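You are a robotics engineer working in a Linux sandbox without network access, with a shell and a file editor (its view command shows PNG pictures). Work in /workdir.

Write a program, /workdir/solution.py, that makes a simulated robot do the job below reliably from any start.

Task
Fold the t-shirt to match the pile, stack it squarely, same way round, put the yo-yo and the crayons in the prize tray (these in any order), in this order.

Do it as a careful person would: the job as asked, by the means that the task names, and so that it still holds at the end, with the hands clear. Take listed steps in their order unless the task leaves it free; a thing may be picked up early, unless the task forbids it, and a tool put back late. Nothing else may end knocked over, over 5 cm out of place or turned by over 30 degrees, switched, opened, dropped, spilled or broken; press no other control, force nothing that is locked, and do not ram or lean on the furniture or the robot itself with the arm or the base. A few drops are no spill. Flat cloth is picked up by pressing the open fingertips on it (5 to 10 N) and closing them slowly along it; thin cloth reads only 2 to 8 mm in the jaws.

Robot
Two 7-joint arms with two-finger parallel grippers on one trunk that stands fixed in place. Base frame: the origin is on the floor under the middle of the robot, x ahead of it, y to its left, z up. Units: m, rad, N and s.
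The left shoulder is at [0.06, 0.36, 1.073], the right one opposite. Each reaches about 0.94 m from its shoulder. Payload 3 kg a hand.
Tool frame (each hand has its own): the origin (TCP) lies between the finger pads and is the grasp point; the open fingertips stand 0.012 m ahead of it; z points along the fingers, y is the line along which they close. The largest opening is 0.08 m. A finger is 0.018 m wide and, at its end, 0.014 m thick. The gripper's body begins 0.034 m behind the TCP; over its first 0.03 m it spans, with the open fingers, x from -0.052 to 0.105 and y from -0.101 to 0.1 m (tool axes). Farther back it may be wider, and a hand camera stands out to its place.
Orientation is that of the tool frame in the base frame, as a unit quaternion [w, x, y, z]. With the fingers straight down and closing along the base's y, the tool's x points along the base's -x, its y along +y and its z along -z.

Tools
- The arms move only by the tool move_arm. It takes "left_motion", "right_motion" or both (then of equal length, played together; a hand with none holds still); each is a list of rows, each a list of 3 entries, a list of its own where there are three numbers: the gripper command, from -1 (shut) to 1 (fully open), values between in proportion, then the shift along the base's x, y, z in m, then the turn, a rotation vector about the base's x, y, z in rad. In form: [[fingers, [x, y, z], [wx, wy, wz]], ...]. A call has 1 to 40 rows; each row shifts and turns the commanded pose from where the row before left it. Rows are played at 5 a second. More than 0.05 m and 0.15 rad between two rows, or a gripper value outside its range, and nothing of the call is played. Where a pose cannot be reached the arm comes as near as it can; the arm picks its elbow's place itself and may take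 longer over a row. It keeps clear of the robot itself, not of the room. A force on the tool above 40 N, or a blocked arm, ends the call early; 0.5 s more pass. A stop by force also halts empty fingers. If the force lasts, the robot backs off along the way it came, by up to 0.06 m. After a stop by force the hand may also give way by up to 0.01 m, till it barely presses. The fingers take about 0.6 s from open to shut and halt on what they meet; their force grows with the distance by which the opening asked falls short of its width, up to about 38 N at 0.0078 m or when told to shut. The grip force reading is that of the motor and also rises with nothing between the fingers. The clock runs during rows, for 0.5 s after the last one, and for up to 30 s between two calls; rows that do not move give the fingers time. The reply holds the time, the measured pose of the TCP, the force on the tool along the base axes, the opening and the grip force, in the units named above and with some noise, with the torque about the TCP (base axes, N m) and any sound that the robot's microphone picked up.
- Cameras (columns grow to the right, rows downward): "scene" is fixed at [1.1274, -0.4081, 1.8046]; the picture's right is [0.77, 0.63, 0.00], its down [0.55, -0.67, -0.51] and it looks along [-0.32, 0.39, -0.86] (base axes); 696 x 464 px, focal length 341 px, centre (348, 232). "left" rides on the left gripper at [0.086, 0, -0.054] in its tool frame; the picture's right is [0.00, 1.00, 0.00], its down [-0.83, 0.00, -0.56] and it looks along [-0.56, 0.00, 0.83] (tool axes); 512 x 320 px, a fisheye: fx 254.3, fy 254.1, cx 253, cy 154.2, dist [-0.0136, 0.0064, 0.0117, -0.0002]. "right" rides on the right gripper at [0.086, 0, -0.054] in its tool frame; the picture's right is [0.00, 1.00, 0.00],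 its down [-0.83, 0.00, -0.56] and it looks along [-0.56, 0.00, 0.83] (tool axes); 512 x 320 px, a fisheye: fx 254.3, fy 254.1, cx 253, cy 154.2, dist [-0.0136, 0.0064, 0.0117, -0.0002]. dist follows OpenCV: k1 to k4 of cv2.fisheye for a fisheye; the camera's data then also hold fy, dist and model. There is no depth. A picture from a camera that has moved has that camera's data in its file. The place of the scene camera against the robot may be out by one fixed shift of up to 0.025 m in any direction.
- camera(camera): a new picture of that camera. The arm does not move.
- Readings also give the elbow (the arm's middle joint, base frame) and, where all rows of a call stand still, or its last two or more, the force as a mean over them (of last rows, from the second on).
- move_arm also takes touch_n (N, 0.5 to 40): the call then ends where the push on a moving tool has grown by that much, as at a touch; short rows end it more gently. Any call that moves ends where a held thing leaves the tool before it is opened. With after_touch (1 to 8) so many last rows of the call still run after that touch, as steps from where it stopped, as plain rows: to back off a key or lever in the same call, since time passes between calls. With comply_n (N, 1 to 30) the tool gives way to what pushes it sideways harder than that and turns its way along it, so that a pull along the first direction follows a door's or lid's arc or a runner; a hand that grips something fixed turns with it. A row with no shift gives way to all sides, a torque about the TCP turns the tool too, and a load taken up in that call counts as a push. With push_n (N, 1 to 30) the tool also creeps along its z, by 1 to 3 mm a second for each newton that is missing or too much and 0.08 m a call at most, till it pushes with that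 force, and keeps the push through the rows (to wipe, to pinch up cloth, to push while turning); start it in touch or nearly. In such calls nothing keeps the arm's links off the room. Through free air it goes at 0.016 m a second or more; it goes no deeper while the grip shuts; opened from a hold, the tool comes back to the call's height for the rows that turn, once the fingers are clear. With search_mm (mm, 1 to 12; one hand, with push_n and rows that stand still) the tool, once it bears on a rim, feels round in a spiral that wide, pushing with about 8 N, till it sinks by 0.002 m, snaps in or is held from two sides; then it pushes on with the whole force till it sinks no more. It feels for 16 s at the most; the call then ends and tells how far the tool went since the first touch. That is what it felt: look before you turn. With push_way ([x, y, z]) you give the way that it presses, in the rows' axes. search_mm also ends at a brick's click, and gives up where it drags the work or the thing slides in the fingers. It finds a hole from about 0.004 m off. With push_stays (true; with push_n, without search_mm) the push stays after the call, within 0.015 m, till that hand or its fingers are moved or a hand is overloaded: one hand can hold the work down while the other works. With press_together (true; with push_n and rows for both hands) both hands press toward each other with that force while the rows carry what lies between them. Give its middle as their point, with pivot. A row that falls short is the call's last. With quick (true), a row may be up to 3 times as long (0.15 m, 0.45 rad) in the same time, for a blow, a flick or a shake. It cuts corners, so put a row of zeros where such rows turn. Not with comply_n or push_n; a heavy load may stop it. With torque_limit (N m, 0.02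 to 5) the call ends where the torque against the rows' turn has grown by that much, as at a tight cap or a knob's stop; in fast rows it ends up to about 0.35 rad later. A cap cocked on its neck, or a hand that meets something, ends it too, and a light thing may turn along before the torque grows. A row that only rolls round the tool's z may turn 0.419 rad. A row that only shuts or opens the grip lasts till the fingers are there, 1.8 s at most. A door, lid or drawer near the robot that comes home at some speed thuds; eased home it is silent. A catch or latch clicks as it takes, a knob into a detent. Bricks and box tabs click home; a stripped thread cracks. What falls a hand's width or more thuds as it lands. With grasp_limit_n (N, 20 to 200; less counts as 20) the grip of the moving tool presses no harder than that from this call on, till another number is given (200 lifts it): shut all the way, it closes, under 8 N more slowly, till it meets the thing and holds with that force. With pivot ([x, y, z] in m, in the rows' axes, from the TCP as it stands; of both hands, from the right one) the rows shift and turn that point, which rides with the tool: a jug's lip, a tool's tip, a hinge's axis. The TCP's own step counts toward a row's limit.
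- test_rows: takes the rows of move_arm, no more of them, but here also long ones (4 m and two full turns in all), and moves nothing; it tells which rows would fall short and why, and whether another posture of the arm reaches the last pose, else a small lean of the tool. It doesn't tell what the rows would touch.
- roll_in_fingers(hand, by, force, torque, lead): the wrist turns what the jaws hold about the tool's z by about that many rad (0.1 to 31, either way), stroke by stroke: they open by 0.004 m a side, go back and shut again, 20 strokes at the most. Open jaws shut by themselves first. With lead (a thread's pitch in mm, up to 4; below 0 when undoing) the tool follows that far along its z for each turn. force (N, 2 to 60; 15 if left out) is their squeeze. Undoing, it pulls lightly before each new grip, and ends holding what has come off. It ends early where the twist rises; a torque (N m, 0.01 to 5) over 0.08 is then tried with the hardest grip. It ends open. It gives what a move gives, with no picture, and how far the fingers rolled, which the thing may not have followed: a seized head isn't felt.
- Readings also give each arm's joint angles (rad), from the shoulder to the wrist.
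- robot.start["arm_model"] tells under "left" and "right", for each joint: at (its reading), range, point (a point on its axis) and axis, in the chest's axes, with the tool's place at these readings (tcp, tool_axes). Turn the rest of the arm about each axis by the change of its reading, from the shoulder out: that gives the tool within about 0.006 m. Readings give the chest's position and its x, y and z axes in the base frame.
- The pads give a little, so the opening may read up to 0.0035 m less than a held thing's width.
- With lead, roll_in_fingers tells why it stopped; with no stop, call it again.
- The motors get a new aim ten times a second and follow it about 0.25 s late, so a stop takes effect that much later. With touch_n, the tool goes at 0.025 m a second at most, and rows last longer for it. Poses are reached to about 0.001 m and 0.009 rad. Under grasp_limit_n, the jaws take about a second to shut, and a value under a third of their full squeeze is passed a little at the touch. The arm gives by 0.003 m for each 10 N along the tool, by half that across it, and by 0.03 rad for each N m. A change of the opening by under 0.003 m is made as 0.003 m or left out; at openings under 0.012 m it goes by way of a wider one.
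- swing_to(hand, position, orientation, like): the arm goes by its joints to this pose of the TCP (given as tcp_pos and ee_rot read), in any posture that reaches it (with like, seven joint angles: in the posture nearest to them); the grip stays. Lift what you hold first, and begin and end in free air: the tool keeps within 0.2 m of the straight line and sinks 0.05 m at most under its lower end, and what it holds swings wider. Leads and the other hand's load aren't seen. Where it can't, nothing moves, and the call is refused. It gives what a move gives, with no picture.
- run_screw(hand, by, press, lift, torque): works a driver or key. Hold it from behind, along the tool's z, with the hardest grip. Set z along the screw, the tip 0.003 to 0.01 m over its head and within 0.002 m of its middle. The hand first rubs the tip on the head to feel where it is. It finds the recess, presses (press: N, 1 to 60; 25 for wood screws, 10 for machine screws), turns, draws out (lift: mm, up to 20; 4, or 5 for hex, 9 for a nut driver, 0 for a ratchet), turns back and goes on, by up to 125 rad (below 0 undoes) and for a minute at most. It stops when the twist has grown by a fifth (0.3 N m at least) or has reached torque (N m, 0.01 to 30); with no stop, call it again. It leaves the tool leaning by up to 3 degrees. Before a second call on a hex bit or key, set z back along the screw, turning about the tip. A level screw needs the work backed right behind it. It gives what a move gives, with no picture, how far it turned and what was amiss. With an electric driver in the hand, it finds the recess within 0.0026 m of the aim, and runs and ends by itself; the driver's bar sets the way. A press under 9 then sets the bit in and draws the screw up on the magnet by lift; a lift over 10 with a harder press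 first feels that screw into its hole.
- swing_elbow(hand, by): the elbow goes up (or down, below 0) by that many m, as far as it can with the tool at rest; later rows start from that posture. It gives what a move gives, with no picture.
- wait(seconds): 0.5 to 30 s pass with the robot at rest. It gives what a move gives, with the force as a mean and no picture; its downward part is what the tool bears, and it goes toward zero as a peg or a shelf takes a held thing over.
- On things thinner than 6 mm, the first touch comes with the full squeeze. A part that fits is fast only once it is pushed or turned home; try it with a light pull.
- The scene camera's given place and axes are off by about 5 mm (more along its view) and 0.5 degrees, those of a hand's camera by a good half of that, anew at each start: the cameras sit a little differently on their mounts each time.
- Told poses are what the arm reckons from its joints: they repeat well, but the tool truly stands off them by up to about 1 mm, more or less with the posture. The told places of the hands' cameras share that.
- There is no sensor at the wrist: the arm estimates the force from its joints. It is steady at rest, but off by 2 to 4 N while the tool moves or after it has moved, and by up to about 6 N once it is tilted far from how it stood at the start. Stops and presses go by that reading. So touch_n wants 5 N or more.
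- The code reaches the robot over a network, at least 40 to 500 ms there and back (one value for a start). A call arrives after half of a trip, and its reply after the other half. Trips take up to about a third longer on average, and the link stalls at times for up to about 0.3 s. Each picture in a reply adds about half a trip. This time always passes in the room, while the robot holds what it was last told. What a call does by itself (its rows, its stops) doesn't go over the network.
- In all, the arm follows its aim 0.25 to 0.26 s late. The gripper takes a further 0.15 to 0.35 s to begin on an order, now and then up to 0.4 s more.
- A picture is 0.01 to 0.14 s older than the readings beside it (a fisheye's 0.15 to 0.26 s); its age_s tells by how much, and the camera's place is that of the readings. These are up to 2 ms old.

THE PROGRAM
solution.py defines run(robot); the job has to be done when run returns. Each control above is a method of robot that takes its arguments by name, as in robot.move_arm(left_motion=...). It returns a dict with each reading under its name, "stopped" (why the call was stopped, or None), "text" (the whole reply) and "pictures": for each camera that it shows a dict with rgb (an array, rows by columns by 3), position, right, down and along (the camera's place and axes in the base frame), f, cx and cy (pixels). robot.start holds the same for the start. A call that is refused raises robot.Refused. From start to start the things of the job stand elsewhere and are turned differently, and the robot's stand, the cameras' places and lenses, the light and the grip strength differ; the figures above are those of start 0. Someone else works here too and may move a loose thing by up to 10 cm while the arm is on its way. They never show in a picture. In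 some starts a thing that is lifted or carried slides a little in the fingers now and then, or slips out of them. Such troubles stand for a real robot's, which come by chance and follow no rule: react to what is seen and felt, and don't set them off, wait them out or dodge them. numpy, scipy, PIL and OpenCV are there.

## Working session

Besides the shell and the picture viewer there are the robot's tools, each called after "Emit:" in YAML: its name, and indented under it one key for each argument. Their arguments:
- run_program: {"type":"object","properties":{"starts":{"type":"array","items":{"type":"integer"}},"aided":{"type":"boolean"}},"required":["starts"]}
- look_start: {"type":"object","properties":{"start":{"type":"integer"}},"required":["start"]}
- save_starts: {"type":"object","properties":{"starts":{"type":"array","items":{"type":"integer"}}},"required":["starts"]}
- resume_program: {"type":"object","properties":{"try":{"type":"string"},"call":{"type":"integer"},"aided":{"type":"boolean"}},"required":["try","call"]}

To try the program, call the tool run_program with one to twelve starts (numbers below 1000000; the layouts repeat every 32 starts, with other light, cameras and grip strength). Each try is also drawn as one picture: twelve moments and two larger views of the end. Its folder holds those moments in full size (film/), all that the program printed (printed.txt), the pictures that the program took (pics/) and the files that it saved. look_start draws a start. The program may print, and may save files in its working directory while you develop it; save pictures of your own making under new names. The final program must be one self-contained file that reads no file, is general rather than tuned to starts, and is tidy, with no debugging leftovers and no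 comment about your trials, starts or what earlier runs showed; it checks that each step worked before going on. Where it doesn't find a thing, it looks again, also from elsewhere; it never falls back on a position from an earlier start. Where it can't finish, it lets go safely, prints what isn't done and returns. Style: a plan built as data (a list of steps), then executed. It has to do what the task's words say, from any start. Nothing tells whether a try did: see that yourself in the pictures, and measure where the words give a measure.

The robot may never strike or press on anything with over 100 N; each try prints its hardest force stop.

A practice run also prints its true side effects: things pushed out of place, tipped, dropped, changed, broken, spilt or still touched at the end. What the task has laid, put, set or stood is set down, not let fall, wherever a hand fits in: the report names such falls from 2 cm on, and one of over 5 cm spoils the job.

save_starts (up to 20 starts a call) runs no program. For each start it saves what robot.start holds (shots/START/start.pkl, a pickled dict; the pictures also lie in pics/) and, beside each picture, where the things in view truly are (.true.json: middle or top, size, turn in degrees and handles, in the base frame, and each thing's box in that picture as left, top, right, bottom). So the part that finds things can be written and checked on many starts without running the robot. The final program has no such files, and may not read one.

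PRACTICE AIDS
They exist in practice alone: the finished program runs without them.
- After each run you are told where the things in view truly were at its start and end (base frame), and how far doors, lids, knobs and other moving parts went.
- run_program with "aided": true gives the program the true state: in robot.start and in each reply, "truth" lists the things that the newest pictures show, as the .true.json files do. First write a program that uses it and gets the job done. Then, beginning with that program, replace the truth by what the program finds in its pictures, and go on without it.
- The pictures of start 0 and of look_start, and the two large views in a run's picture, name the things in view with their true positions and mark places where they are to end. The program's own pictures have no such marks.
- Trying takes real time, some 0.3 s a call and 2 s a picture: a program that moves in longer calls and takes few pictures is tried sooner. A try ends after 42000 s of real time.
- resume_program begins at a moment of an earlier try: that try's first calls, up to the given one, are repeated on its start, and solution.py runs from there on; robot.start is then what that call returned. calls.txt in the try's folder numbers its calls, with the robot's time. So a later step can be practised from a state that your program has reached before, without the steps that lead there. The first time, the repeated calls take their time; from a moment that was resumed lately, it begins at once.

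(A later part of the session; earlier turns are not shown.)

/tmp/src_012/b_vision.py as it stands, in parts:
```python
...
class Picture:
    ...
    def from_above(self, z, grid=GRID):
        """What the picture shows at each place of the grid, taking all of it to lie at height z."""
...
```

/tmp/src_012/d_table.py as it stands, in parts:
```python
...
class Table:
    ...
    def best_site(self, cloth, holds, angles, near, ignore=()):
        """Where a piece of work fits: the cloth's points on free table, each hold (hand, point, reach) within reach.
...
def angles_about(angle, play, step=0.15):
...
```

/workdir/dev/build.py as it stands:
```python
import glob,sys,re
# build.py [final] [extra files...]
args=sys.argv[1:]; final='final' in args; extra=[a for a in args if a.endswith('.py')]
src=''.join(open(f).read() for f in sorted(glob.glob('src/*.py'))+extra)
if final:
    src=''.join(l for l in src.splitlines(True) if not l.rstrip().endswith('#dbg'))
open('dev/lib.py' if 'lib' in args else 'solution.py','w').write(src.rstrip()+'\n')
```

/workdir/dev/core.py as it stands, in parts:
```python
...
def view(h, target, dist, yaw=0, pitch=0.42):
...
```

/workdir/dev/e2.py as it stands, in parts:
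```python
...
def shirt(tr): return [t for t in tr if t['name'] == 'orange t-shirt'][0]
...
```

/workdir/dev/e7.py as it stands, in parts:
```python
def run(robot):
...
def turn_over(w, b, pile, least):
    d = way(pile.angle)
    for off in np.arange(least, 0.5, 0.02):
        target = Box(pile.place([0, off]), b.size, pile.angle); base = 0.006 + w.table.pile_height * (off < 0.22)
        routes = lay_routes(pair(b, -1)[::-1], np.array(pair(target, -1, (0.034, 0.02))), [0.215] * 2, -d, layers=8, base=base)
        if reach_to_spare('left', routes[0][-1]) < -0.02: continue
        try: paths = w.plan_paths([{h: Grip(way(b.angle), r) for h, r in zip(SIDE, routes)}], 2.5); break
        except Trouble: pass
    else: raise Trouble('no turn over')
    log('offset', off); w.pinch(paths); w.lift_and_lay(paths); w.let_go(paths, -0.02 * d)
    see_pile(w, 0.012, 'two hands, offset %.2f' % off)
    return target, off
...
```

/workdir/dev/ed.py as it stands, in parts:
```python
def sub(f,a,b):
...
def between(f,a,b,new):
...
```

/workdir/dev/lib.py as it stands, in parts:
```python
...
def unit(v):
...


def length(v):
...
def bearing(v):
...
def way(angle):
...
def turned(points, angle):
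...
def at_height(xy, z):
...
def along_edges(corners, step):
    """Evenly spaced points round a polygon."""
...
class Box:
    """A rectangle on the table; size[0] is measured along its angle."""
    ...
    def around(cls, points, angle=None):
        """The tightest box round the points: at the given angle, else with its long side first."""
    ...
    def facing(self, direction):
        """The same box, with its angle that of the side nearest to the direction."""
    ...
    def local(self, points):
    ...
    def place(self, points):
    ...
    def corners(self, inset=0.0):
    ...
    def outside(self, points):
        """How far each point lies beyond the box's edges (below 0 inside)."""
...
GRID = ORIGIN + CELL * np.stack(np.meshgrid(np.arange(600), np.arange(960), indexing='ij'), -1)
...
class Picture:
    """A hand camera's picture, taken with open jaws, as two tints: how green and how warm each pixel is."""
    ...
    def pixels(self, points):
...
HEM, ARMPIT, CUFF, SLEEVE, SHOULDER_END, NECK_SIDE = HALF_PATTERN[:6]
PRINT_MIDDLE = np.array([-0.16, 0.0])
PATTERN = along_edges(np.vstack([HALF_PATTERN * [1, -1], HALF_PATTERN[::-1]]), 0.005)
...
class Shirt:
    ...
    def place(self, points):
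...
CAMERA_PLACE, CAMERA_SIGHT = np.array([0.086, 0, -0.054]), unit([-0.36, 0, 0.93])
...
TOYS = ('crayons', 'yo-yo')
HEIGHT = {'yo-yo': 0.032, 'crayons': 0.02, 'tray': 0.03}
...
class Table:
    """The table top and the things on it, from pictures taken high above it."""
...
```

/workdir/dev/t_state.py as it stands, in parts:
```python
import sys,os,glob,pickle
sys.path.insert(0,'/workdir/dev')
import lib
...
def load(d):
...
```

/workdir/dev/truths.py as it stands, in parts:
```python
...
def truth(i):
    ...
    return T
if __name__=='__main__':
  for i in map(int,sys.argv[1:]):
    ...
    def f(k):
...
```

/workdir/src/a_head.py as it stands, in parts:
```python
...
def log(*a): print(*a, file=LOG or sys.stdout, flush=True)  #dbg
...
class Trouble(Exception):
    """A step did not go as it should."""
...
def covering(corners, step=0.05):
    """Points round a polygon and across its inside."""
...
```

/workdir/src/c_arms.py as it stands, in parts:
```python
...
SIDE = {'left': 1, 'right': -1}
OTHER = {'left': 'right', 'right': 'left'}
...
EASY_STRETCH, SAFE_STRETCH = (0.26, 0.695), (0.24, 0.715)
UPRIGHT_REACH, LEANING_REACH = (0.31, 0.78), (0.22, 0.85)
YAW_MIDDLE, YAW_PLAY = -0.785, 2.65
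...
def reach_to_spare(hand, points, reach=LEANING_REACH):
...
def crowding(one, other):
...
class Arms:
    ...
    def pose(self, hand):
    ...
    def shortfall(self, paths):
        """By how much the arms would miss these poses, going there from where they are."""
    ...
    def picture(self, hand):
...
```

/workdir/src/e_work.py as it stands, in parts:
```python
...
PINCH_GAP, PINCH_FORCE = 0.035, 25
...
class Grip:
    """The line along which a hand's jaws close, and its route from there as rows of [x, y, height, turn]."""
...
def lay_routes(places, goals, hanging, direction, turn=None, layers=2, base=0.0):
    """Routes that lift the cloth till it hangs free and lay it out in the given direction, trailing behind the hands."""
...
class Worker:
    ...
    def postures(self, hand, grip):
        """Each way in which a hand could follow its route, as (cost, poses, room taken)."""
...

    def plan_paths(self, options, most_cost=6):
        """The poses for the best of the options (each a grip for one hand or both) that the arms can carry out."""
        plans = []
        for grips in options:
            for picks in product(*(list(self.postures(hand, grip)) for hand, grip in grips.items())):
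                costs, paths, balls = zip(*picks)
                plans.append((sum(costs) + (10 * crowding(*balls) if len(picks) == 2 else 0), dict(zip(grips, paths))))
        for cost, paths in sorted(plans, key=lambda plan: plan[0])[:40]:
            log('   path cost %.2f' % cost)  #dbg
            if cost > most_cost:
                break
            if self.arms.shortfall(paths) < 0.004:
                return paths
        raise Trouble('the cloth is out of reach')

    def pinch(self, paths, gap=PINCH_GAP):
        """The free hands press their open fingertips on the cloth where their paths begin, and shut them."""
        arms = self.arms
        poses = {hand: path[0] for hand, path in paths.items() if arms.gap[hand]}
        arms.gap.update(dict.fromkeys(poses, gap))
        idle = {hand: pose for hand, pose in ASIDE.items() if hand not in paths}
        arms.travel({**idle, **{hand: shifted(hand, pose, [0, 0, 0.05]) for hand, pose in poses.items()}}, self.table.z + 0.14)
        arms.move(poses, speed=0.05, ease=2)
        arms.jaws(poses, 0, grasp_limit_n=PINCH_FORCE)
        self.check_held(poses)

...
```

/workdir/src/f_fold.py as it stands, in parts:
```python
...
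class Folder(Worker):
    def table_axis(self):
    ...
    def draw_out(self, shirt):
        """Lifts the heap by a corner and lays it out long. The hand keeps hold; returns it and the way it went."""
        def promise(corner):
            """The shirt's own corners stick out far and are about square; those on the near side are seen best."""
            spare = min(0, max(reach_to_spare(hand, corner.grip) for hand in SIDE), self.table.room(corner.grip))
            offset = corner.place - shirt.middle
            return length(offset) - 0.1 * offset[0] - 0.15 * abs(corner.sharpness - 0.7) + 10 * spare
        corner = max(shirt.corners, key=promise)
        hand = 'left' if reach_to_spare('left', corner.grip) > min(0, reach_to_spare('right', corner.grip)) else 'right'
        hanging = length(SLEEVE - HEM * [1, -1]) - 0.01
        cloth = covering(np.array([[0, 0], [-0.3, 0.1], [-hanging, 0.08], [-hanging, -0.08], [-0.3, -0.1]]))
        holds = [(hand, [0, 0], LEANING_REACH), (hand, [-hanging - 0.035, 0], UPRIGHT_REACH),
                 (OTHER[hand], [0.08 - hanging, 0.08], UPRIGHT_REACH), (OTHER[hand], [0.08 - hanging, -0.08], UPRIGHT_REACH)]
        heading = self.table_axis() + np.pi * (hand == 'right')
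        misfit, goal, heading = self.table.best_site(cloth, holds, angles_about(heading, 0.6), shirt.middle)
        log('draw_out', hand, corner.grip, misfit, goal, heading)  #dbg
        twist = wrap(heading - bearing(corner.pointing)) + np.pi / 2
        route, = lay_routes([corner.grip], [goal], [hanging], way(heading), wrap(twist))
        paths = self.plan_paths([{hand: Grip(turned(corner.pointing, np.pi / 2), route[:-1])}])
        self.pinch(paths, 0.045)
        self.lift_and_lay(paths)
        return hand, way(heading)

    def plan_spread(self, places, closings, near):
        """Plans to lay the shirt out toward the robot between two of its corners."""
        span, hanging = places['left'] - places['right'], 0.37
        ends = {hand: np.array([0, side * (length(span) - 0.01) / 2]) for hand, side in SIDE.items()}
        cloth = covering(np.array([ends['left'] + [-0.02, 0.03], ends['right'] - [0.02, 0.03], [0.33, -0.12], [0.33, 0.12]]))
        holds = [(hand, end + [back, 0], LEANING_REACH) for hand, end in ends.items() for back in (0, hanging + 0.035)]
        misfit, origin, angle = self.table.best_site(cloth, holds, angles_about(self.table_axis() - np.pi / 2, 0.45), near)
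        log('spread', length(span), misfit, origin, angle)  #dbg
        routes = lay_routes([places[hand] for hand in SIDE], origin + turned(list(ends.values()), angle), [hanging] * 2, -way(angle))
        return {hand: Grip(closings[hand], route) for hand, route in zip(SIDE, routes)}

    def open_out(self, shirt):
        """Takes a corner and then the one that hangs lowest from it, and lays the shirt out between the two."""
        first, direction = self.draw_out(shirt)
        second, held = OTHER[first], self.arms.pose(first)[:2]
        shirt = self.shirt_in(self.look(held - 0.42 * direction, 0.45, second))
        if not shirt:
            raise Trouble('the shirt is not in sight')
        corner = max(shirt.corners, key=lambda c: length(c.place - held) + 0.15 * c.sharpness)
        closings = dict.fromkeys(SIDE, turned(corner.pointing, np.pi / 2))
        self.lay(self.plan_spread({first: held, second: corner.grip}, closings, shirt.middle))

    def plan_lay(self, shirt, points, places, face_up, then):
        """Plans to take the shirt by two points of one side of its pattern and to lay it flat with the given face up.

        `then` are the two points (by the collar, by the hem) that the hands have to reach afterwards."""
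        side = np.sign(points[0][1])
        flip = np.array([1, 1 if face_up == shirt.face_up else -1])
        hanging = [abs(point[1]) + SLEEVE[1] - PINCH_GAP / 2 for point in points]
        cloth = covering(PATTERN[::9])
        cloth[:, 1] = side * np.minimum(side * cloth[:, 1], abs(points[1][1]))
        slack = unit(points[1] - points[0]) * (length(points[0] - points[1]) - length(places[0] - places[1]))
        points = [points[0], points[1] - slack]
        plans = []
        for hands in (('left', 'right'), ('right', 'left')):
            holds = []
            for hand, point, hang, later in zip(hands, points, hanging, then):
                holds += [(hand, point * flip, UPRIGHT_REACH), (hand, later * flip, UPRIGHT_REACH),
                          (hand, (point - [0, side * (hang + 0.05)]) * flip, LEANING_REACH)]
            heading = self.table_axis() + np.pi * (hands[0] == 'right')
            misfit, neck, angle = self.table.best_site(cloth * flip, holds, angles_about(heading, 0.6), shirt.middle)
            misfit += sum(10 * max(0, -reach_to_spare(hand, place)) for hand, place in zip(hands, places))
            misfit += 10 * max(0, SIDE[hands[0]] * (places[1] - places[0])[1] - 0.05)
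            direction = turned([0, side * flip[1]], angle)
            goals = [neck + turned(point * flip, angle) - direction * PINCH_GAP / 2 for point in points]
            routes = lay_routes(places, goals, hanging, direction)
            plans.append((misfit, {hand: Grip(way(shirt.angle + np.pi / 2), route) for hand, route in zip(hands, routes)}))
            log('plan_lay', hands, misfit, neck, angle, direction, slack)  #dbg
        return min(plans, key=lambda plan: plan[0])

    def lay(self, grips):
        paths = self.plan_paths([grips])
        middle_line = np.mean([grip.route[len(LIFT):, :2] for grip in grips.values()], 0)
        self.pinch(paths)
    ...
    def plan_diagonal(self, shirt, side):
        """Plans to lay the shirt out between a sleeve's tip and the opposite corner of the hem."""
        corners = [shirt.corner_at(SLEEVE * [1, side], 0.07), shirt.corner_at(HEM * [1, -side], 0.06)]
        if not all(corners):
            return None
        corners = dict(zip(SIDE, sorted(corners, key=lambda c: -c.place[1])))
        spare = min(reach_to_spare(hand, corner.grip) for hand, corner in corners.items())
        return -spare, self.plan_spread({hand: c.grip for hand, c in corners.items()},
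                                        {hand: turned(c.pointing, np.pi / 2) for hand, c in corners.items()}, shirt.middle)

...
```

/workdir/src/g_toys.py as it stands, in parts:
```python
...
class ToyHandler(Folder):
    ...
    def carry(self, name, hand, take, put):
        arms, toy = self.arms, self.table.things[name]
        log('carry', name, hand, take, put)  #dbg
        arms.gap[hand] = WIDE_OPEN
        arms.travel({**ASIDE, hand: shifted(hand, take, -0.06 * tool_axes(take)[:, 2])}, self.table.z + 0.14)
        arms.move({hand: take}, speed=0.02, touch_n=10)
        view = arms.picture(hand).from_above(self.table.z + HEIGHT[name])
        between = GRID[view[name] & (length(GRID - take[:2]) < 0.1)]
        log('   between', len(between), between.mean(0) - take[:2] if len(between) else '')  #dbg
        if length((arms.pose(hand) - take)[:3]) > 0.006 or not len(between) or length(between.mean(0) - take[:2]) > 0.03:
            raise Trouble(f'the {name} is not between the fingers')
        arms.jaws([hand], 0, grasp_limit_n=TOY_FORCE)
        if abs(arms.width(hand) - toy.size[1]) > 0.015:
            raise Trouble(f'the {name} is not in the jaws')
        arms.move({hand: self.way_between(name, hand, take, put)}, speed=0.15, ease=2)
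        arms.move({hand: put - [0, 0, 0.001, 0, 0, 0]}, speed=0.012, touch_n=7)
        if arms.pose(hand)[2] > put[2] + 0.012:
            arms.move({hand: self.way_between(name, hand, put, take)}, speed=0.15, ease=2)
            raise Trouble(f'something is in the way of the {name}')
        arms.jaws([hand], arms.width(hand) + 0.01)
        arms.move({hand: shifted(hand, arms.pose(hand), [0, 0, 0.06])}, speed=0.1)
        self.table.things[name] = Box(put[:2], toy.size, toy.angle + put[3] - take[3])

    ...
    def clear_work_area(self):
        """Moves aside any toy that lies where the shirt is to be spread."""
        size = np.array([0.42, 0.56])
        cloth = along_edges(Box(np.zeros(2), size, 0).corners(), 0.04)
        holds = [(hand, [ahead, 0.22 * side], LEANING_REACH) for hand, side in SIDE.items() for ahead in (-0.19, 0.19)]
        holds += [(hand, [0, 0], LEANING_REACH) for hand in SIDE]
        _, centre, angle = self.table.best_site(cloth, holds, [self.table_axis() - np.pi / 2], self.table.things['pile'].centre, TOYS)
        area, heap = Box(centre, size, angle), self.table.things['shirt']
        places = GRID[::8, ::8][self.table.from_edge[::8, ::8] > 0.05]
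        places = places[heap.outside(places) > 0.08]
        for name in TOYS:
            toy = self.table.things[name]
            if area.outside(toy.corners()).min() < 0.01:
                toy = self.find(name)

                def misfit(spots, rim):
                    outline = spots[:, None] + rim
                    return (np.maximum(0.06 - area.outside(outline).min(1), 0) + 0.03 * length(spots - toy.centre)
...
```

```bash
cd /workdir && cat > /tmp/t.py <<'E'
import sys,os,numpy as np,pickle
sys.path.insert(0,'dev')
from truths import truth
T=truth(24)
for k,v in T.items(): print(k,{a:b for a,b in v.items() if a not in('box','name','corners')})
import collections
c=collections.Counter()
for i in sorted(map(int,os.listdir('shots'))): c.update(truth(i).keys())
print(c)
E
python3 /tmp/t.py; python3 dev/build.py lib dev/e7.py; cat > /tmp/t2.py <<'E'
import sys,glob; sys.path.insert(0,'dev')
from lib import *
from truths import truth
for d in sorted(glob.glob('runs/012*')):
    st=int(d.split('start')[1]); T=truth(st); s=T['orange t-shirt']; c=np.array(s['centre'])
    P=[Picture(pickle.load(open(f,'rb'))) for f in sorted(glob.glob(d+'/p00[1-4]*.pkl'))]
    t=Table(P,c[2]-0.026); b=Box.around(GRID[t.top]).facing(0); f=b.local(GRID[t.fixtures])
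    print(st,b.centre,b.size,round(b.angle,2),'heap',b.local(c[:2]),round(bearing(np.array(s['neck'])-c)-b.angle,2),'fix',f.min(0),f.max(0),'leaf',b.local(np.array(T['pizza box leaflet']['centre'][:2])) if 'pizza box leaflet' in T else '', 'pile',b.local(t.things['pile'].centre))
E
python3 /tmp/t2.py
```

```text
orange t-shirt {'centre': [0.435, 0.237, 0.763], 'top_z': 0.817, 'own_corners': [[0.461, 0.183, 0.742], [0.413, 0.207, 0.738], [0.468, 0.248, 0.738], [0.289, 0.229, 0.744]], 'lies_open': 0.2, 'neck': [0.395, 0.276, 0.738]}
yo-yo {'centre': [0.634, 0.146, 0.753], 'size': [0.054, 0.054, 0.032], 'yaw': -92.0, 'tilt': 0, 'foot_top_z': [0.737, 0.769]}
tray {'top': [0.759, -0.458, 0.741], 'size': [0.164, 0.114], 'yaw': -100.0}
crayons {'centre': [0.572, 0.358, 0.747], 'size': [0.092, 0.04, 0.02], 'yaw': -52.0, 'tilt': 0, 'foot_top_z': [0.737, 0.757]}
pizza box leaflet {'centre': [0.83, 0.209, 0.869], 'size': [0.42, 0.193, 0.265], 'yaw': -87.0, 'tilt': 0, 'foot_top_z': [0.737, 1.002]}
folded orange t-shirt {'centre': [0.478, -0.444, 0.768], 'size': [0.215, 0.244, 0.021], 'yaw': -90.0, 'tilt': 0, 'foot_top_z': [0.757, 0.778]}
prize tray {'centre': [0.759, -0.458, 0.752], 'size': [0.17, 0.12, 0.03], 'yaw': -100.0, 'tilt': 0, 'foot_top_z': [0.737, 0.767]}
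Counter({'orange t-shirt': 112, 'yo-yo': 112, 'tray': 112, 'crayons': 112, 'folded orange t-shirt': 57, 'pizza box leaflet': 51, 'prize tray': 26})
17 [ 0.628 -0.138] [0.724 1.217] -0.04 heap [-0.122  0.392] 2.23 fix [0.156 0.107] [0.357 0.545] leaf  pile [-0.165 -0.361]
19 [ 0.604 -0.169] [0.75  1.217] 0.07 heap [-0.114  0.328] 2.2 fix [0.171 0.111] [0.375 0.533] leaf [0.274 0.323] pile [-0.148 -0.336]
22 [ 0.644 -0.161] [0.713 1.208] 0.0 heap [-0.145  0.329] 2.67 fix [0.154 0.109] [0.349 0.531] leaf [0.251 0.322] pile [-0.184 -0.325]
24 [ 0.599 -0.136] [0.728 1.224] 0.07 heap [-0.137  0.384] 2.3 fix [0.151 0.116] [0.363 0.543] leaf [0.255 0.328] pile [-0.151 -0.302]
25 [ 0.662 -0.187] [0.729 1.219] 0.04 heap [-0.171  0.343] 2.33 fix [0.148 0.117] [0.361 0.543] leaf  pile [-0.156 -0.272]
30 [ 0.574 -0.13 ] [0.722 1.217] -0.04 heap [-0.13   0.393] 2.28 fix [0.152 0.107] [0.361 0.555] leaf [0.25  0.335] pile [-0.174 -0.345]
32 [ 0.554 -0.087] [0.738 1.222] 0.04 heap [-0.125  0.34 ] 2.18 fix [0.165 0.109] [0.369 0.567] leaf  pile [-0.17  -0.302]
50 [ 0.62  -0.164] [0.739 1.23 ] 0.12 heap [-0.138  0.389] 2.32 fix [0.154 0.118] [0.37  0.547] leaf [0.248 0.334] pile [-0.153 -0.384]
56 [ 0.601 -0.141] [0.732 1.237] 0.07 heap [-0.14   0.388] 2.3 fix [0.154 0.117] [0.366 0.559] leaf [0.253 0.333] pile [-0.152 -0.3  ]
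9 [ 0.558 -0.078] [0.762 1.234] -0.03 heap [-0.115  0.341] 2.07 fix [0.178 0.1  ] [0.381 0.565] leaf [0.281 0.333] pile [-0.136 -0.267]
```

```bash
cd /workdir && cat > dev/fake.py <<'E'
"""kinematic stand-in with painted pictures and a geometric cloth, to catch coding errors and check planning on all stands"""
import numpy as np,pickle,cv2
from scipy.spatial.transform import Rotation as R
import lib
from lib import *
from truths import truth
COL={'table':(130,175,135),'cloth':(205,115,45),'yo-yo':(200,35,35),'crayons':(30,90,190),'tray':(110,50,170),'white':(225,225,225)}
MAT=np.stack(np.meshgrid(np.arange(-.47,.01,.003),np.arange(-.27,.27,.003)),-1).reshape(-1,2)
MAT=MAT[[cv2.pointPolygonTest(np.float32(PATTERN),p.tolist(),False)>0 for p in MAT]]
PRINT=(np.abs(MAT-PRINT_MIDDLE)<[.035,.06]).all(1)
class Fake:
    class Refused(Exception): pass
    def __init__(s,start):
        s.start=pickle.load(open(f'/workdir/shots/{start}/start.pkl','rb')); s.d=dict(s.start); T=truth(start); rng=np.random.default_rng(start)
        P=lambda k:np.array(T[k].get('centre',T[k].get('top'))[:2]); A=lambda k:np.radians(T[k]['yaw']); F='folded orange t-shirt'; L='pizza box leaflet'; H='orange t-shirt'
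        s.zt=T['yo-yo']['foot_top_z'][0]
        pairs=[(P(H),(-.135,.36)),(P('tray'),(.15,-.3))]+([(P(F),(-.16,-.33))] if F in T else [])+([(P(L),(.255,.33))]*3 if L in T else [])
        a,b=(np.array(x) for x in zip(*pairs)); ang=np.angle(((a-a.mean(0))@[1,1j]*np.conj((b-b.mean(0))@[1,1j])).sum())
        s.table=Box(a.mean(0)-turned(b.mean(0),ang),np.array([.7,1.2]),ang)
        s.th={'yo-yo':Box(P('yo-yo'),np.array([.054,.054]),0),'crayons':Box(P('crayons'),np.array([.092,.04]),A('crayons')),'tray':Box(P('tray'),np.array([.17,.12]),A('tray')),
              'pile':Box(P(F),np.array([.244,.215]),A(F)+np.pi/2) if F in T else Box(s.table.place([-.16,rng.uniform(-.38,-.28)]),np.array([.244,.215]),ang+rng.uniform(-.25,.25))}
        s.leaf=Box(s.table.place([.255,.33]),np.array([.193,.42]),ang)
        while min(s.leaf.outside(s.th[k].corners()).min() for k in TOYS)<.03: s.leaf.centre=s.leaf.centre+.005*way(ang)
        tip=np.array(T[H]['own_corners'][3][:2]); s.xy=P(H)+turned(MAT-[-.2,0],0)*.25; k=length(MAT-SLEEVE)<.15
        s.xy[k]=tip+turned(MAT[k]-SLEEVE,bearing(tip-P(H))-1.45)*.7
        s.state='heap'; s.up=False; s.held={}; s.toy={}; s.top=0; s.events=[]; s.rel={}; s.side=1
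    def floor(s,p): return s.zt+.041*(s.th['pile'].outside(p[:2])<0)
    def wait(s,seconds): return s.d
    def move_arm(s,touch_n=None,grasp_limit_n=None,**kw):
        d=s.d=dict(s.d,stopped=None,text=''); assert len({len(v) for v in kw.values()})==1
        for k,rows in kw.items():
            h=k[:-7]; p=np.array(d[h+'_tcp_pos']); r=R.from_quat(np.roll(d[h+'_ee_rot'],-1)); assert 1<=len(rows)<=40
            for g,dp,dr in rows:
                assert np.linalg.norm(dp)<=0.05 and np.linalg.norm(dr)<=0.15,(dp,dr)
                p=p+dp; r=R.from_rotvec(dr)*r
                if h in s.held: s.top=max(s.top,p[2]-s.zt)
                if touch_n and p[2]<s.floor(p)+0.012: p[2]=s.floor(p)+0.012; d['stopped']='touch'; break
            yaw=bearing(r.as_matrix()[:,1]); w=(g+1)*.04
            if g==-1 and h not in s.held and h not in s.toy and grasp_limit_n:
                n=[n for n in TOYS if length(s.th[n].centre-p[:2])<.02]
                if n: s.toy[h]=(n[0],s.th[n[0]].angle-yaw)
                elif length(s.xy-p[:2]).min()<.01: s.held[h]=(p[:2],yaw)
                else: s.events.append('miss')
            if h in s.toy:
                n,a=s.toy[h]; s.th[n].centre=p[:2]; s.th[n].angle=a+yaw; w=max(w,s.th[n].size[1])
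                if g>-1: del s.toy[h]; s.events.append('%s%s%.0f'%(n[0],h[0],1e3*(p[2]-s.zt)))
            if h in s.held:
                w=max(w,.003)
                if s.state=='heap' and s.top>.4 and p[2]<s.zt+.06:
                    u=unit(np.array(rows[len(rows)//2][1][:2])); m=turned(MAT-SLEEVE,-bearing(SLEEVE-HEM*[1,-1])); m[:,1]=np.clip(m[:,1],-.08,.08)
                    s.xy=p[:2]+turned(m*[.97,1]+[.02,0],bearing(u)); s.state='cone'; s.held[h]=(p[:2],yaw)
                if g>-1: s.rel[h]=(*s.held.pop(h),p[:2],yaw)
            d[h+'_tcp_pos']=p.tolist(); d[h+'_ee_rot']=np.roll(r.as_quat(),1).tolist(); d[h+'_gripper_width']=w
        if s.rel and not s.held: s.released(list(s.rel.values())); s.rel={}; s.top=0
        d['clock']+=0.7+0.2*len(rows)
        return d
    def released(s,G):
        a=np.array([g[0] for g in G]); b=np.array([g[2] for g in G])
        if len(G)==1:
            if s.state=='bundle' and s.top>.2:
                u=unit(s.xy.mean(0)-a[0]); n=turned(u,np.pi/2); s.xy-=2*np.outer((s.xy-a[0])@n,n); s.up=True; s.state='turned'
            s.xy=b[0]+turned(s.xy-a[0],G[0][3]-G[0][1]); s.events.append('one')
        elif s.top<.2 and s.state!='turned':
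            n=unit((b-a).sum(0)); mid=((a+b)/2).mean(0)+.011*n; e=np.minimum((s.xy-mid)@n,0); s.xy-=2*np.outer(e,n); s.state={'side':'strip','strip':'bundle'}.get(s.state,s.state); s.events.append(s.state)
        else:
            src=s.xy
            if s.state in('cone','diag','flat'):
                a=np.array([MAT[(length(s.xy-q)+(0 if s.state=='cone' else s.under)).argmin()] for q in a]); src=MAT
            m=turned(src-a[0],-bearing(a[1]-a[0])); s.under=m[:,1]*np.sign(m[PRINT,1].mean())<-.01; ang=bearing(b[1]-b[0])
            m[:,1]=(np.abs(m[:,1])-.015)*np.sign(turned(s.last-b[0],-ang)[1]); s.xy=b[0]+turned(m,ang)
            s.state={'cone':'diag','diag':'flat','flat':'side','bundle':'turned'}.get(s.state,s.state); s.up=s.state!='side'; s.events.append(s.state)
        bad=[n for n,b in [*s.th.items(),('leaf',s.leaf)] if b.outside(s.xy).min()<-.008 and not(n=='pile' and s.state=='turned')]+['edge']*int(s.table.outside(s.xy).max()>.03)
        if bad: s.events[-1]+='!'+'+'.join(bad)
    def test_rows(s,**kw):
        for rows in kw.values():
            assert len(rows)<=40 and sum(np.linalg.norm(r[1]) for r in rows)<4 and sum(np.linalg.norm(r[2]) for r in rows)<12.5
        assert len({len(v) for v in kw.values()})==1
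        T=[np.array(s.d[k[:-7]+'_tcp_pos'])+np.cumsum([r[1] for r in rows],0) for k,rows in kw.items()]; s.last=np.mean([t[-5,:2] for t in T],0)
        return {'text':'every row is in reach'}
    def camera(s,camera):
        shot=dict(s.start['pictures'][camera])
        if camera=='scene': return {'pictures':{'scene':shot}}
        M=R.from_quat(np.roll(s.d[camera+'_ee_rot'],-1)).as_matrix()
        shot.update(position=s.d[camera+'_tcp_pos']+M@CAMERA_PLACE,right=M[:,1],down=M@unit([-.83,0,-.56]),along=M@unit([-.56,0,.83]))
        pic=Picture(shot); im=np.full((320,512,3),150,np.uint8); px=lambda p:np.int32(np.rint(np.stack(pic.pixels(p),-1)))
        def poly(c,z,k): cv2.fillPoly(im,[px(at_height(along_edges(c,.01),s.zt+z))],COL[k])
        poly(s.table.corners(),0,'table'); poly(s.leaf.corners(),0,'white')
        for n,b in s.th.items():
            for z in np.linspace(0,HEIGHT.get(n,.041),4): poly(b.centre+.027*way(np.arange(16)*np.pi/8) if n=='yo-yo' else b.corners(),z,'cloth' if n=='pile' else n)
        b=s.th['pile']; poly(Box(b.place([-.035,0]),np.array([.07,.12]),b.angle).corners(),.041,'white')
        pts=np.c_[s.xy,s.zt+.004+.049*(b.outside(s.xy)<0)]
        for k,sel in (('cloth',slice(None)),('white',PRINT&s.up)):
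            m=np.zeros((320,512),np.uint8); q=px(pts[sel]); q=q[(q>=0).all(1)&(q<[512,320]).all(1)]; m[q[:,1],q[:,0]]=1
            im[cv2.morphologyEx(m,cv2.MORPH_CLOSE,np.ones((5,5)))>0]=COL[k]
        im[255:,110:145]=im[255:,360:395]=225
        return {'pictures':{camera:dict(shot,rgb=im)}}
E
cat > dev/t_fake.py <<'E'
import sys,os,time,io,contextlib,traceback
sys.path.insert(0,'/workdir/dev')
import lib
from lib import *
from fake import Fake
from multiprocessing import Pool
def one(st):
    os.chdir('/workdir'); r=Fake(st); d='tmp/f_start%d'%st; os.makedirs(d,exist_ok=True); os.chdir(d); t=time.time(); lib.LOG=open('log.txt','w'); out=io.StringIO()
    for f in os.listdir('.'):
        if f!='log.txt': os.remove(f)
    if len(sys.argv)>4: lib.pickle=type('P',(),{'dump':staticmethod(lambda *a:0)})
    try:
        with contextlib.redirect_stdout(out): run(r)
    except Exception: out.write(traceback.format_exc()[-700:])
    ok=[r.th['tray'].outside(r.th[n].centre)<-.02 for n in TOYS]; e=r.th['pile'].local(r.xy)
    return '%d %.0fs sim%.0f %s toys%s off%s %s'%(st,time.time()-t,r.d['clock'],' '.join(r.events),sum(ok),np.round((e.max(0)+e.min(0))/2,3),out.getvalue().strip().replace('\n','|'))
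if __name__=='__main__':
    S=sorted(map(int,os.listdir('/workdir/shots'))) if sys.argv[1]=='all' else list(map(int,sys.argv[1:]))
    if sys.argv[1]=='all': sys.argv+=[0]*4
    cv2.setNumThreads(1)
    with Pool(2) as p:
        for l in p.imap(one,S): print(l,flush=True)
E
python3 dev/build.py lib dev/e7.py && OMP_NUM_THREADS=1 python3 dev/t_fake.py 24 32 9 19 25 56 22 50 30 17 20 49
```

```text
24 19s sim414 yl17 diag flat side strip bundle turned one cl17 cr21 toys1 off[0.013 0.013] trouble the crayons is not in sight
32 14s sim366 diag flat side strip bundle turned cl21 toys0 off[0.013 0.002] trouble the crayons is not in sight
9 24s sim405 cl17 yr17 diag flat side!crayons strip!crayons bundle turned one cr21 toys1 off[0.005 0.012] trouble the crayons is not in sight
19 18s sim229 cl17 yl17 diag flat side strip bundle toys0 off[0.268 0.616] trouble no turn over
25 21s sim419 cl17 yl17 diag flat side strip bundle turned one cl17 cr21 toys1 off[0.014 0.013] trouble the crayons is not in sight
56 20s sim417 yl17 diag flat side strip bundle turned one cl17 cr21 toys1 off[0.003 0.011] trouble the crayons is not in sight
22 21s sim409 cl17 yr17 diag flat side strip bundle turned one cr21 toys1 off[0.004 0.012] trouble the crayons is not in sight
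50 18s sim413 yl17 diag flat side strip bundle turned one cl17 cr21 toys1 off[0.005 0.012] trouble the crayons is not in sight
30 24s sim438 cl17 yr17 diag flat side strip bundle turned one cl17 cr21 toys1 off[0.005 0.012] trouble the crayons is not in sight
17 23s sim415 cl17 yl17 diag flat side strip bundle one cl17 cr21 toys1 off[ 0.016 -0.001] trouble the crayons is not in sight
20 25s sim420 cl17 yl17 diag flat side strip bundle one cl17 cr21 toys1 off[ 0.017 -0.001] trouble the crayons is not in sight
49 17s sim117 cl17 toys0 off[-0.044  0.75 ] trouble the yo-yo is not between the fingers
```

```bash
cd /workdir && sed -i "s/        for n,b in s.th.items():/        for n,b in reversed(s.th.items()):/" dev/fake.py && for s in 24 9 19 49; do echo == $s; grep -E "offset|path cost|between|park|plan_lay|box" tmp/f_start$s/log.txt | sed 's/np.float64//g; s/array//g' | cut -c1-210 | tail -n 16 | tr '\n' ';' | sed 's/   path cost//g'; echo; done
```

```text
== 24
plan_lay ('right', 'left') 3.2136382164173756 [ 0.61 -0.27] 5.215909247165738 [-0.876 -0.483] [-0.011 -0.001]; 0.15;plan_lay ('left', 'right') 0.003943746281204468 [0.535 0.225] 1.7743165935759442 [0.979 0.202] [-0.004  0.   ];plan_lay ('right', 'left') 3.549344209585572 [ 0.535 -0.285] 5.065909247165737 [-0.938 -0.346] [-0.004  0.   ]; 0.11; 0.19;   box Box(centre=([0.577, 0.013]), size=([0.463, 0.211]), angle=(1.7740569204758252)) Box(centre=([0.576, 0.016]), size=([0.469, 0.211]), angle=(1.7740569204758252)); 1.59;   box Box(centre=([0.554, 0.123]), size=([0.238, 0.211]), angle=(1.7748143068450872)) Box(centre=([0.553, 0.126]), size=([0.244, 0.21 ]), angle=(1.7748143068450872)); 5.31; 3.00; 2.01;offset 0.04; 0.05;   between 426 [-0.014  0.017];   between 424 [ 0.013 -0.018];
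== 9
 3.63; 3.03; 3.22; 3.22; 3.41; 3.47; 3.60; 3.39; 3.14; 2.95; 2.62; 2.13;offset 0.3;   box Box(centre=([ 0.458, -0.074]), size=([0.221, 0.213]), angle=(-0.14189708446300253)) Box(centre=([ 0.462, -0.074]), size=([0.227, 0.212]), angle=(-0.14189708446300253)); 0.14;   between 429 [-0.022  0.001];
== 19
 2.52; 2.51; 2.51; 3.50; 3.52; 3.57; 3.63; 3.63; 3.63; 3.00; 3.12; 3.22; 3.27; 3.27; 3.52; 3.36;
== 49
park crayons Box(centre=([ 0.55, -0.18]), size=([0.42, 0.56]), angle=(-0.0665682414495663)) ((0.19475322898785866), 'left', ([0.764, 0.084, 0.755, 1.337, 0.069, 0.292]), ([0.76 , 0.2  , 0.755, 0.76 , 0.218, 0.2;   between 551 [-0.004 -0.018];park yo-yo Box(centre=([ 0.55, -0.18]), size=([0.42, 0.56]), angle=(-0.0665682414495663)) ((0.013783954082766227), 'left', ([ 0.752, -0.009,  0.755, -0.524,  0.087, -0.05 ]), ([ 0.64 ,  0.22 ,  0.755, -0.59 ,  ;   between 208 [-0.03   0.017];trouble the yo-yo is not between the fingers;park yo-yo Box(centre=([ 0.55, -0.18]), size=([0.42, 0.56]), angle=(-0.0665682414495663)) ((0.013744692025307792), 'left', ([ 0.752, -0.007,  0.755, -0.524,  0.087, -0.05 ]), ([ 0.64 ,  0.22 ,  0.755, -0.59 ,  ;   between 213 [-0.03   0.017];trouble the yo-yo is not between the fingers;park yo-yo Box(centre=([ 0.55, -0.18]), size=([0.42, 0.56]), angle=(-0.0665682414495663)) ((0.013810372404934091), 'left', ([ 0.753, -0.009,  0.755, -0.524,  0.087, -0.05 ]), ([ 0.64 ,  0.22 ,  0.755, -0.59 ,  ;   between 214 [-0.03   0.017];trouble the yo-yo is not between the fingers;park yo-yo Box(centre=([ 0.55, -0.18]), size=([0.42, 0.56]), angle=(-0.0665682414495663)) ((0.013849636379421274), 'left', ([ 0.753, -0.011,  0.755, -0.524,  0.087, -0.05 ]), ([ 0.64 ,  0.22 ,  0.755, -0.59 ,  ;   between 216 [-0.03   0.018];trouble the yo-yo is not between the fingers;trouble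 the yo-yo is not between the fingers;
```

```bash
cd /workdir && cat > /tmp/ed2.py <<'E'
import sys; sys.path.insert(0,'/workdir/dev')
from ed import *
f='src/f_fold.py'
sub(f,"hand = 'left' if reach_to_spare('left', corner.grip) > min(0, reach_to_spare('right', corner.grip)) else 'right'","hand = 'right' if reach_to_spare('right', corner.grip) > min(0.02, reach_to_spare('left', corner.grip)) else 'left'")
between(f,"    def plan_spread","        routes = lay_routes([places[hand]",'''    def plan_spread(self, places, closings, near, sleeve_hand):
        """Plans to lay the shirt out between a sleeve's tip and the opposite corner of the hem."""
        span, hanging, trail = places['left'] - places['right'], 0.37, SIDE[sleeve_hand]
        ends = {hand: np.array([0, side * (length(span) - 0.01) / 2]) for hand, side in SIDE.items()}
        cloth = covering(trail * np.array([[-0.02, 0.28], [-0.02, -0.28], [0.35, -0.1], [0.33, 0.03], [0.2, 0.22]]))
        holds = [(hand, end + [trail * back, 0], LEANING_REACH) for hand, end in ends.items() for back in (0, hanging + 0.035)]
        misfit, origin, angle = self.table.best_site(cloth, holds, angles_about(self.table_axis() - np.pi / 2, 0.6), near)
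        log('spread', length(span), misfit, origin, angle)  #dbg
''')
sub(f,"[hanging] * 2, -way(angle))","[hanging] * 2, -trail * way(angle))")
sub(f,"second: corner.grip}, closings, shirt.middle))","second: corner.grip}, closings, shirt.middle, first))")
sub(f,"""        corners = dict(zip(SIDE, sorted(corners, key=lambda c: -c.place[1])))
""","""        sleeve_hand = 'left' if corners[0].place[1] > corners[1].place[1] else 'right'
        corners = dict(zip((sleeve_hand, OTHER[sleeve_hand]), corners))
""")
sub(f,"for hand, c in corners.items()}, shirt.middle)","for hand, c in corners.items()}, shirt.middle, sleeve_hand)")
between(f,"    def plan_lay","            log('plan_lay'",'''    def plan_lay(self, shirt, points, places, face_up, then):
        """Plans to take the shirt by two points of one side of its pattern and to lay it flat with the given face up.

        `then` are the two points (by the collar, by the hem) that the hands have to reach afterwards."""
        side = np.sign(points[0][1])
        flip = np.array([1, 1 if face_up == shirt.face_up else -1])
        hanging = [abs(point[1]) + SLEEVE[1] - PINCH_GAP / 2 for point in points]
        cloth = covering(PATTERN[::9])
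        cloth[:, 1] = side * np.minimum(side * cloth[:, 1], abs(points[1][1]))
        slack = unit(points[1] - points[0]) * (length(points[0] - points[1]) - length(places[0] - places[1]))
        points = [points[0], points[1] - slack]
        plans = []
        for hands, near_hand in product((('left', 'right'), ('right', 'left')), [None] if face_up else SIDE):
            awkward = sum(10 * max(0, -reach_to_spare(hand, place)) for hand, place in zip(hands, places))
            awkward += 10 * max(0, SIDE[hands[0]] * (places[1] - places[0])[1] - 0.05)
            lays_outward = SIDE[hands[0]] * side * flip[1] < 0
            if awkward > 0.5 or (lays_outward and not face_up):
                continue
            holds = []
            for hand, point, hang, later in zip(hands, points, hanging, then):
                holds += [(hand, point * flip, UPRIGHT_REACH), (hand, later * flip, LEANING_REACH),
                          (hand, (point - [0, side * (hang + 0.05)]) * flip, RAISED_REACH)]
                if near_hand:
                    holds += [(near_hand, point * flip, NEAR_HAND_REACH), (OTHER[near_hand], point * flip * [1, -1], FAR_HAND_REACH)]
            heading = self.table_axis() + np.pi * (hands[0] == 'right')
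            misfit, neck, angle = self.table.best_site(cloth * flip, holds, angles_about(heading, 0.6), shirt.middle)
            direction = turned([0, side * flip[1]], angle)
            goals = [neck + turned(point * flip, angle) - direction * PINCH_GAP / 2 for point in points]
            routes = lay_routes(places, goals, hanging, direction)
            plans.append((misfit + awkward, {hand: Grip(way(shirt.angle + np.pi / 2), route) for hand, route in zip(hands, routes)}))
''')
sub(f,"        return min(plans, key=lambda plan: plan[0])\n\n    def lay","        return min(plans, key=lambda plan: plan[0], default=(np.inf, None))\n\n    def lay")
sub(f,"holds = [(hand, end + [trail * back, 0], LEANING_REACH) for hand, end in ends.items() for back in (0, hanging + 0.035)]","holds = [(hand, end + [trail * back, 0], reach) for hand, end in ends.items()\n                 for back, reach in ((0, LEANING_REACH), (hanging + 0.035, RAISED_REACH))]")
sub('src/c_arms.py',"UPRIGHT_REACH, LEANING_REACH = (0.31, 0.78), (0.22, 0.85)","UPRIGHT_REACH, LEANING_REACH, RAISED_REACH = (0.31, 0.78), (0.22, 0.85), (0.2, 0.88)\nNEAR_HAND_REACH, FAR_HAND_REACH = (0.33, 0.85), (0.25, 0.77)")
f='src/e_work.py'
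between(f,"    def plan_paths","    def pinch(self",'''    def plan_paths(self, options, most_cost=2.5):
        """The poses for the best of the options (each a grip for one hand or both) that the arms can carry out."""
        plans = []
        for grips in options:
            for picks in product(*([p for p in self.postures(hand, grip) if p[0] < most_cost] for hand, grip in grips.items())):
                costs, paths, balls = zip(*picks)
                plans.append((sum(costs) + (12 * crowding(*balls) if len(picks) == 2 else 0), dict(zip(grips, paths))))
                plans[-1] += (costs,)  #dbg
        plans.sort(key=lambda plan: plan[0])
        log('   path cost', [(round(p[0], 2), *np.round(p[2], 2).tolist()) for p in plans[:1]]); plans = [p[:2] for p in plans]  #dbg
        for _, paths in plans[:30]:
            if self.arms.shortfall(paths) < 0.004:
                return paths
        raise Trouble('the cloth is out of reach')

''')
sub('src/g_toys.py',"size = np.array([0.42, 0.56])","size = np.array([0.46, 0.56])")
sub('src/g_toys.py',"for ahead in (-0.19, 0.19)]","for ahead in (-0.23, 0.19)]")
sub('src/g_toys.py',"view = arms.picture(hand).from_above(self.table.z + HEIGHT[name])\n","view = arms.picture(hand).from_above(self.table.z + HEIGHT[name])\n")
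between('src/g_toys.py',"        between = GRID[view[name]","            raise Trouble(f'the {name} is not between","""        between = view['seen'] & (length(GRID - take[:2]) < 0.02)
        log('   between', between.sum(), view[name][between].mean())  #dbg
        if length((arms.pose(hand) - take)[:3]) > 0.006 or view[name][between].sum() < 0.2 * between.sum():
""")
sub('dev/e7.py',"for h, r in zip(SIDE, routes)}], 2.5)","for h, r in zip(SIDE, routes)}], 1.4)")
E
python3 /tmp/ed2.py; python3 dev/build.py lib dev/e7.py && OMP_NUM_THREADS=1 python3 dev/t_fake.py 24 32 9 19 25 56 22 50 30 17 20 49; for s in 24 9; do echo == $s; grep -E "offset|path cost|between|spread|draw_out|plan_lay" tmp/f_start$s/log.txt | sed 's/np.float64//g; s/array//g' | cut -c1-110 | tr '\n' ';' | sed 's/   path cost//g'; echo; done
```

```text
24 23s sim380 yl17 diag flat side strip bundle turned one cl17 cr21 yl17 yr21 toys2 off[0.013 0.013] 
32 7s sim102 one one!pile+edge toys0 off[-0.037  0.047] trouble the cloth is out of reach
9 21s sim337 cl17 yr17 diag flat!yo-yo+crayons side!yo-yo+crayons+pile strip!yo-yo+crayons+pile bundle!yo-yo+crayons+pile turned cr21 yr21 toys2 off[0.014 0.002] 
19 22s sim379 cl17 yl17 diag flat side strip bundle turned one cl17 cr21 yr21 toys2 off[0.013 0.014] 
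25 23s sim362 cl17 yr17 diag flat side strip bundle turned one cl17 cr21 yr21 toys2 off[0.013 0.014] 
56 22s sim383 yl17 diag flat side strip bundle turned one cl17 cr21 yl17 yr21 toys2 off[0.004 0.011] 
22 24s sim374 cl17 yr17 diag flat side strip bundle turned one cl17 cr21 yr21 toys2 off[0.005 0.013] 
50 23s sim377 cl17 yr17 diag flat side strip bundle turned one cl17 cr21 yr21 toys2 off[0.005 0.012] 
30 22s sim384 yl17 diag flat side strip bundle turned one cl17 cr21 yl17 yr21 toys2 off[0.005 0.012] 
17 20s sim324 cl17 yl17 diag flat!yo-yo+crayons side!yo-yo+crayons strip!yo-yo+crayons bundle!yo-yo+crayons one cr21 yr21 toys2 off[ 0.017 -0.002] 
20 21s sim324 cl17 yr17 diag flat side strip bundle one cr21 yr21 toys2 off[ 0.015 -0.001] 
49 21s sim358 cl17 yl17 diag flat side strip bundle one cl17 cr21 yr21 toys2 off[ 0.017 -0.002] 
== 24
   between 31 1.0;draw_out right [0.313 0.228] 0.011125818217621293 [ 0.595 -0.285] 5.065909247165737; [((0.15), 0.15)];spread 0.4956292866545843 0.004424657071940686 [0.685 0.   ] 0.2035202667810477; [((0.12), 0.04, 0.08)];plan_lay ('right', 'left') 0.030532354279332263 [ 0.61 -0.27] 5.215909247165738 [-0.876 -0.483] [-0.011 -0.001; [((0.99), 0.11, 0.88)];plan_lay ('right', 'left') 0.03226328612626109 [ 0.535 -0.285] 5.065909247165737 [-0.938 -0.346] [-0.002  0.  ;plan_lay ('right', 'left') 0.10832475251960769 [ 0.52 -0.27] 5.215909247165738 [-0.876 -0.483] [-0.002  0.   ]; [((0.14), 0.1, 0.04)]; [((0.27), 0.01, 0.08)]; [((0.84), 0.36, 0.49)]; []; [((2.47), 1.13, 0.45)];offset 0.02; [((0.04), 0.04)];   between 165 1.0;   between 163 1.0;   between 28 1.0;   between 27 1.0;
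== 9
   between 164 1.0;   between 30 1.0;draw_out right [0.334 0.299] 0.027770485045387164 [ 0.775 -0.195] 5.282694734230306; [((0.12), 0.12)];spread 0.49546662231262756 0.006508712659577148 [0.685 0.21 ] -0.029694246154383208; [((0.56), 0.37, 0.18)];plan_lay ('right', 'left') 0.06291736986729275 [ 0.595 -0.225] 5.132694734230307 [-0.913 -0.408] [-0.012 -0.00; [((0.64), 0.12, 0.52)];plan_lay ('right', 'left') 0.08948446496361714 [ 0.58  -0.255] 5.132694734230307 [-0.913 -0.408] [-0.003  0.  ;plan_lay ('right', 'left') 0.13151351119345234 [ 0.535 -0.255] 5.282694734230306 [-0.842 -0.54 ] [-0.003  0.  ; [((2.35), 2.32, 0.04)]; [((1.79), 0.24, 1.54)]; [((1.69), 1.02, 0.49)]; [((0.92), 0.45, 0.47)];offset 0.0;   between 163 1.0;   between 46 1.0;/workdir/dev/lib.py:1050: RuntimeWarning: Mean of empty slice.
  log('   between', between.sum(), view[name][between].mean())  #dbg
numpy/_core/_methods.py:144: RuntimeWarning: invalid value encountered in scalar divide
  ret = ret.dtype.type(ret / rcount)
/workdir/dev/lib.py:1050: RuntimeWarning: Mean of empty slice.
  log('   between', between.sum(), view[name][between].mean())  #dbg
numpy/_core/_methods.py:144: RuntimeWarning: invalid value encountered in scalar divide
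  ret = ret.dtype.type(ret / rcount)
```

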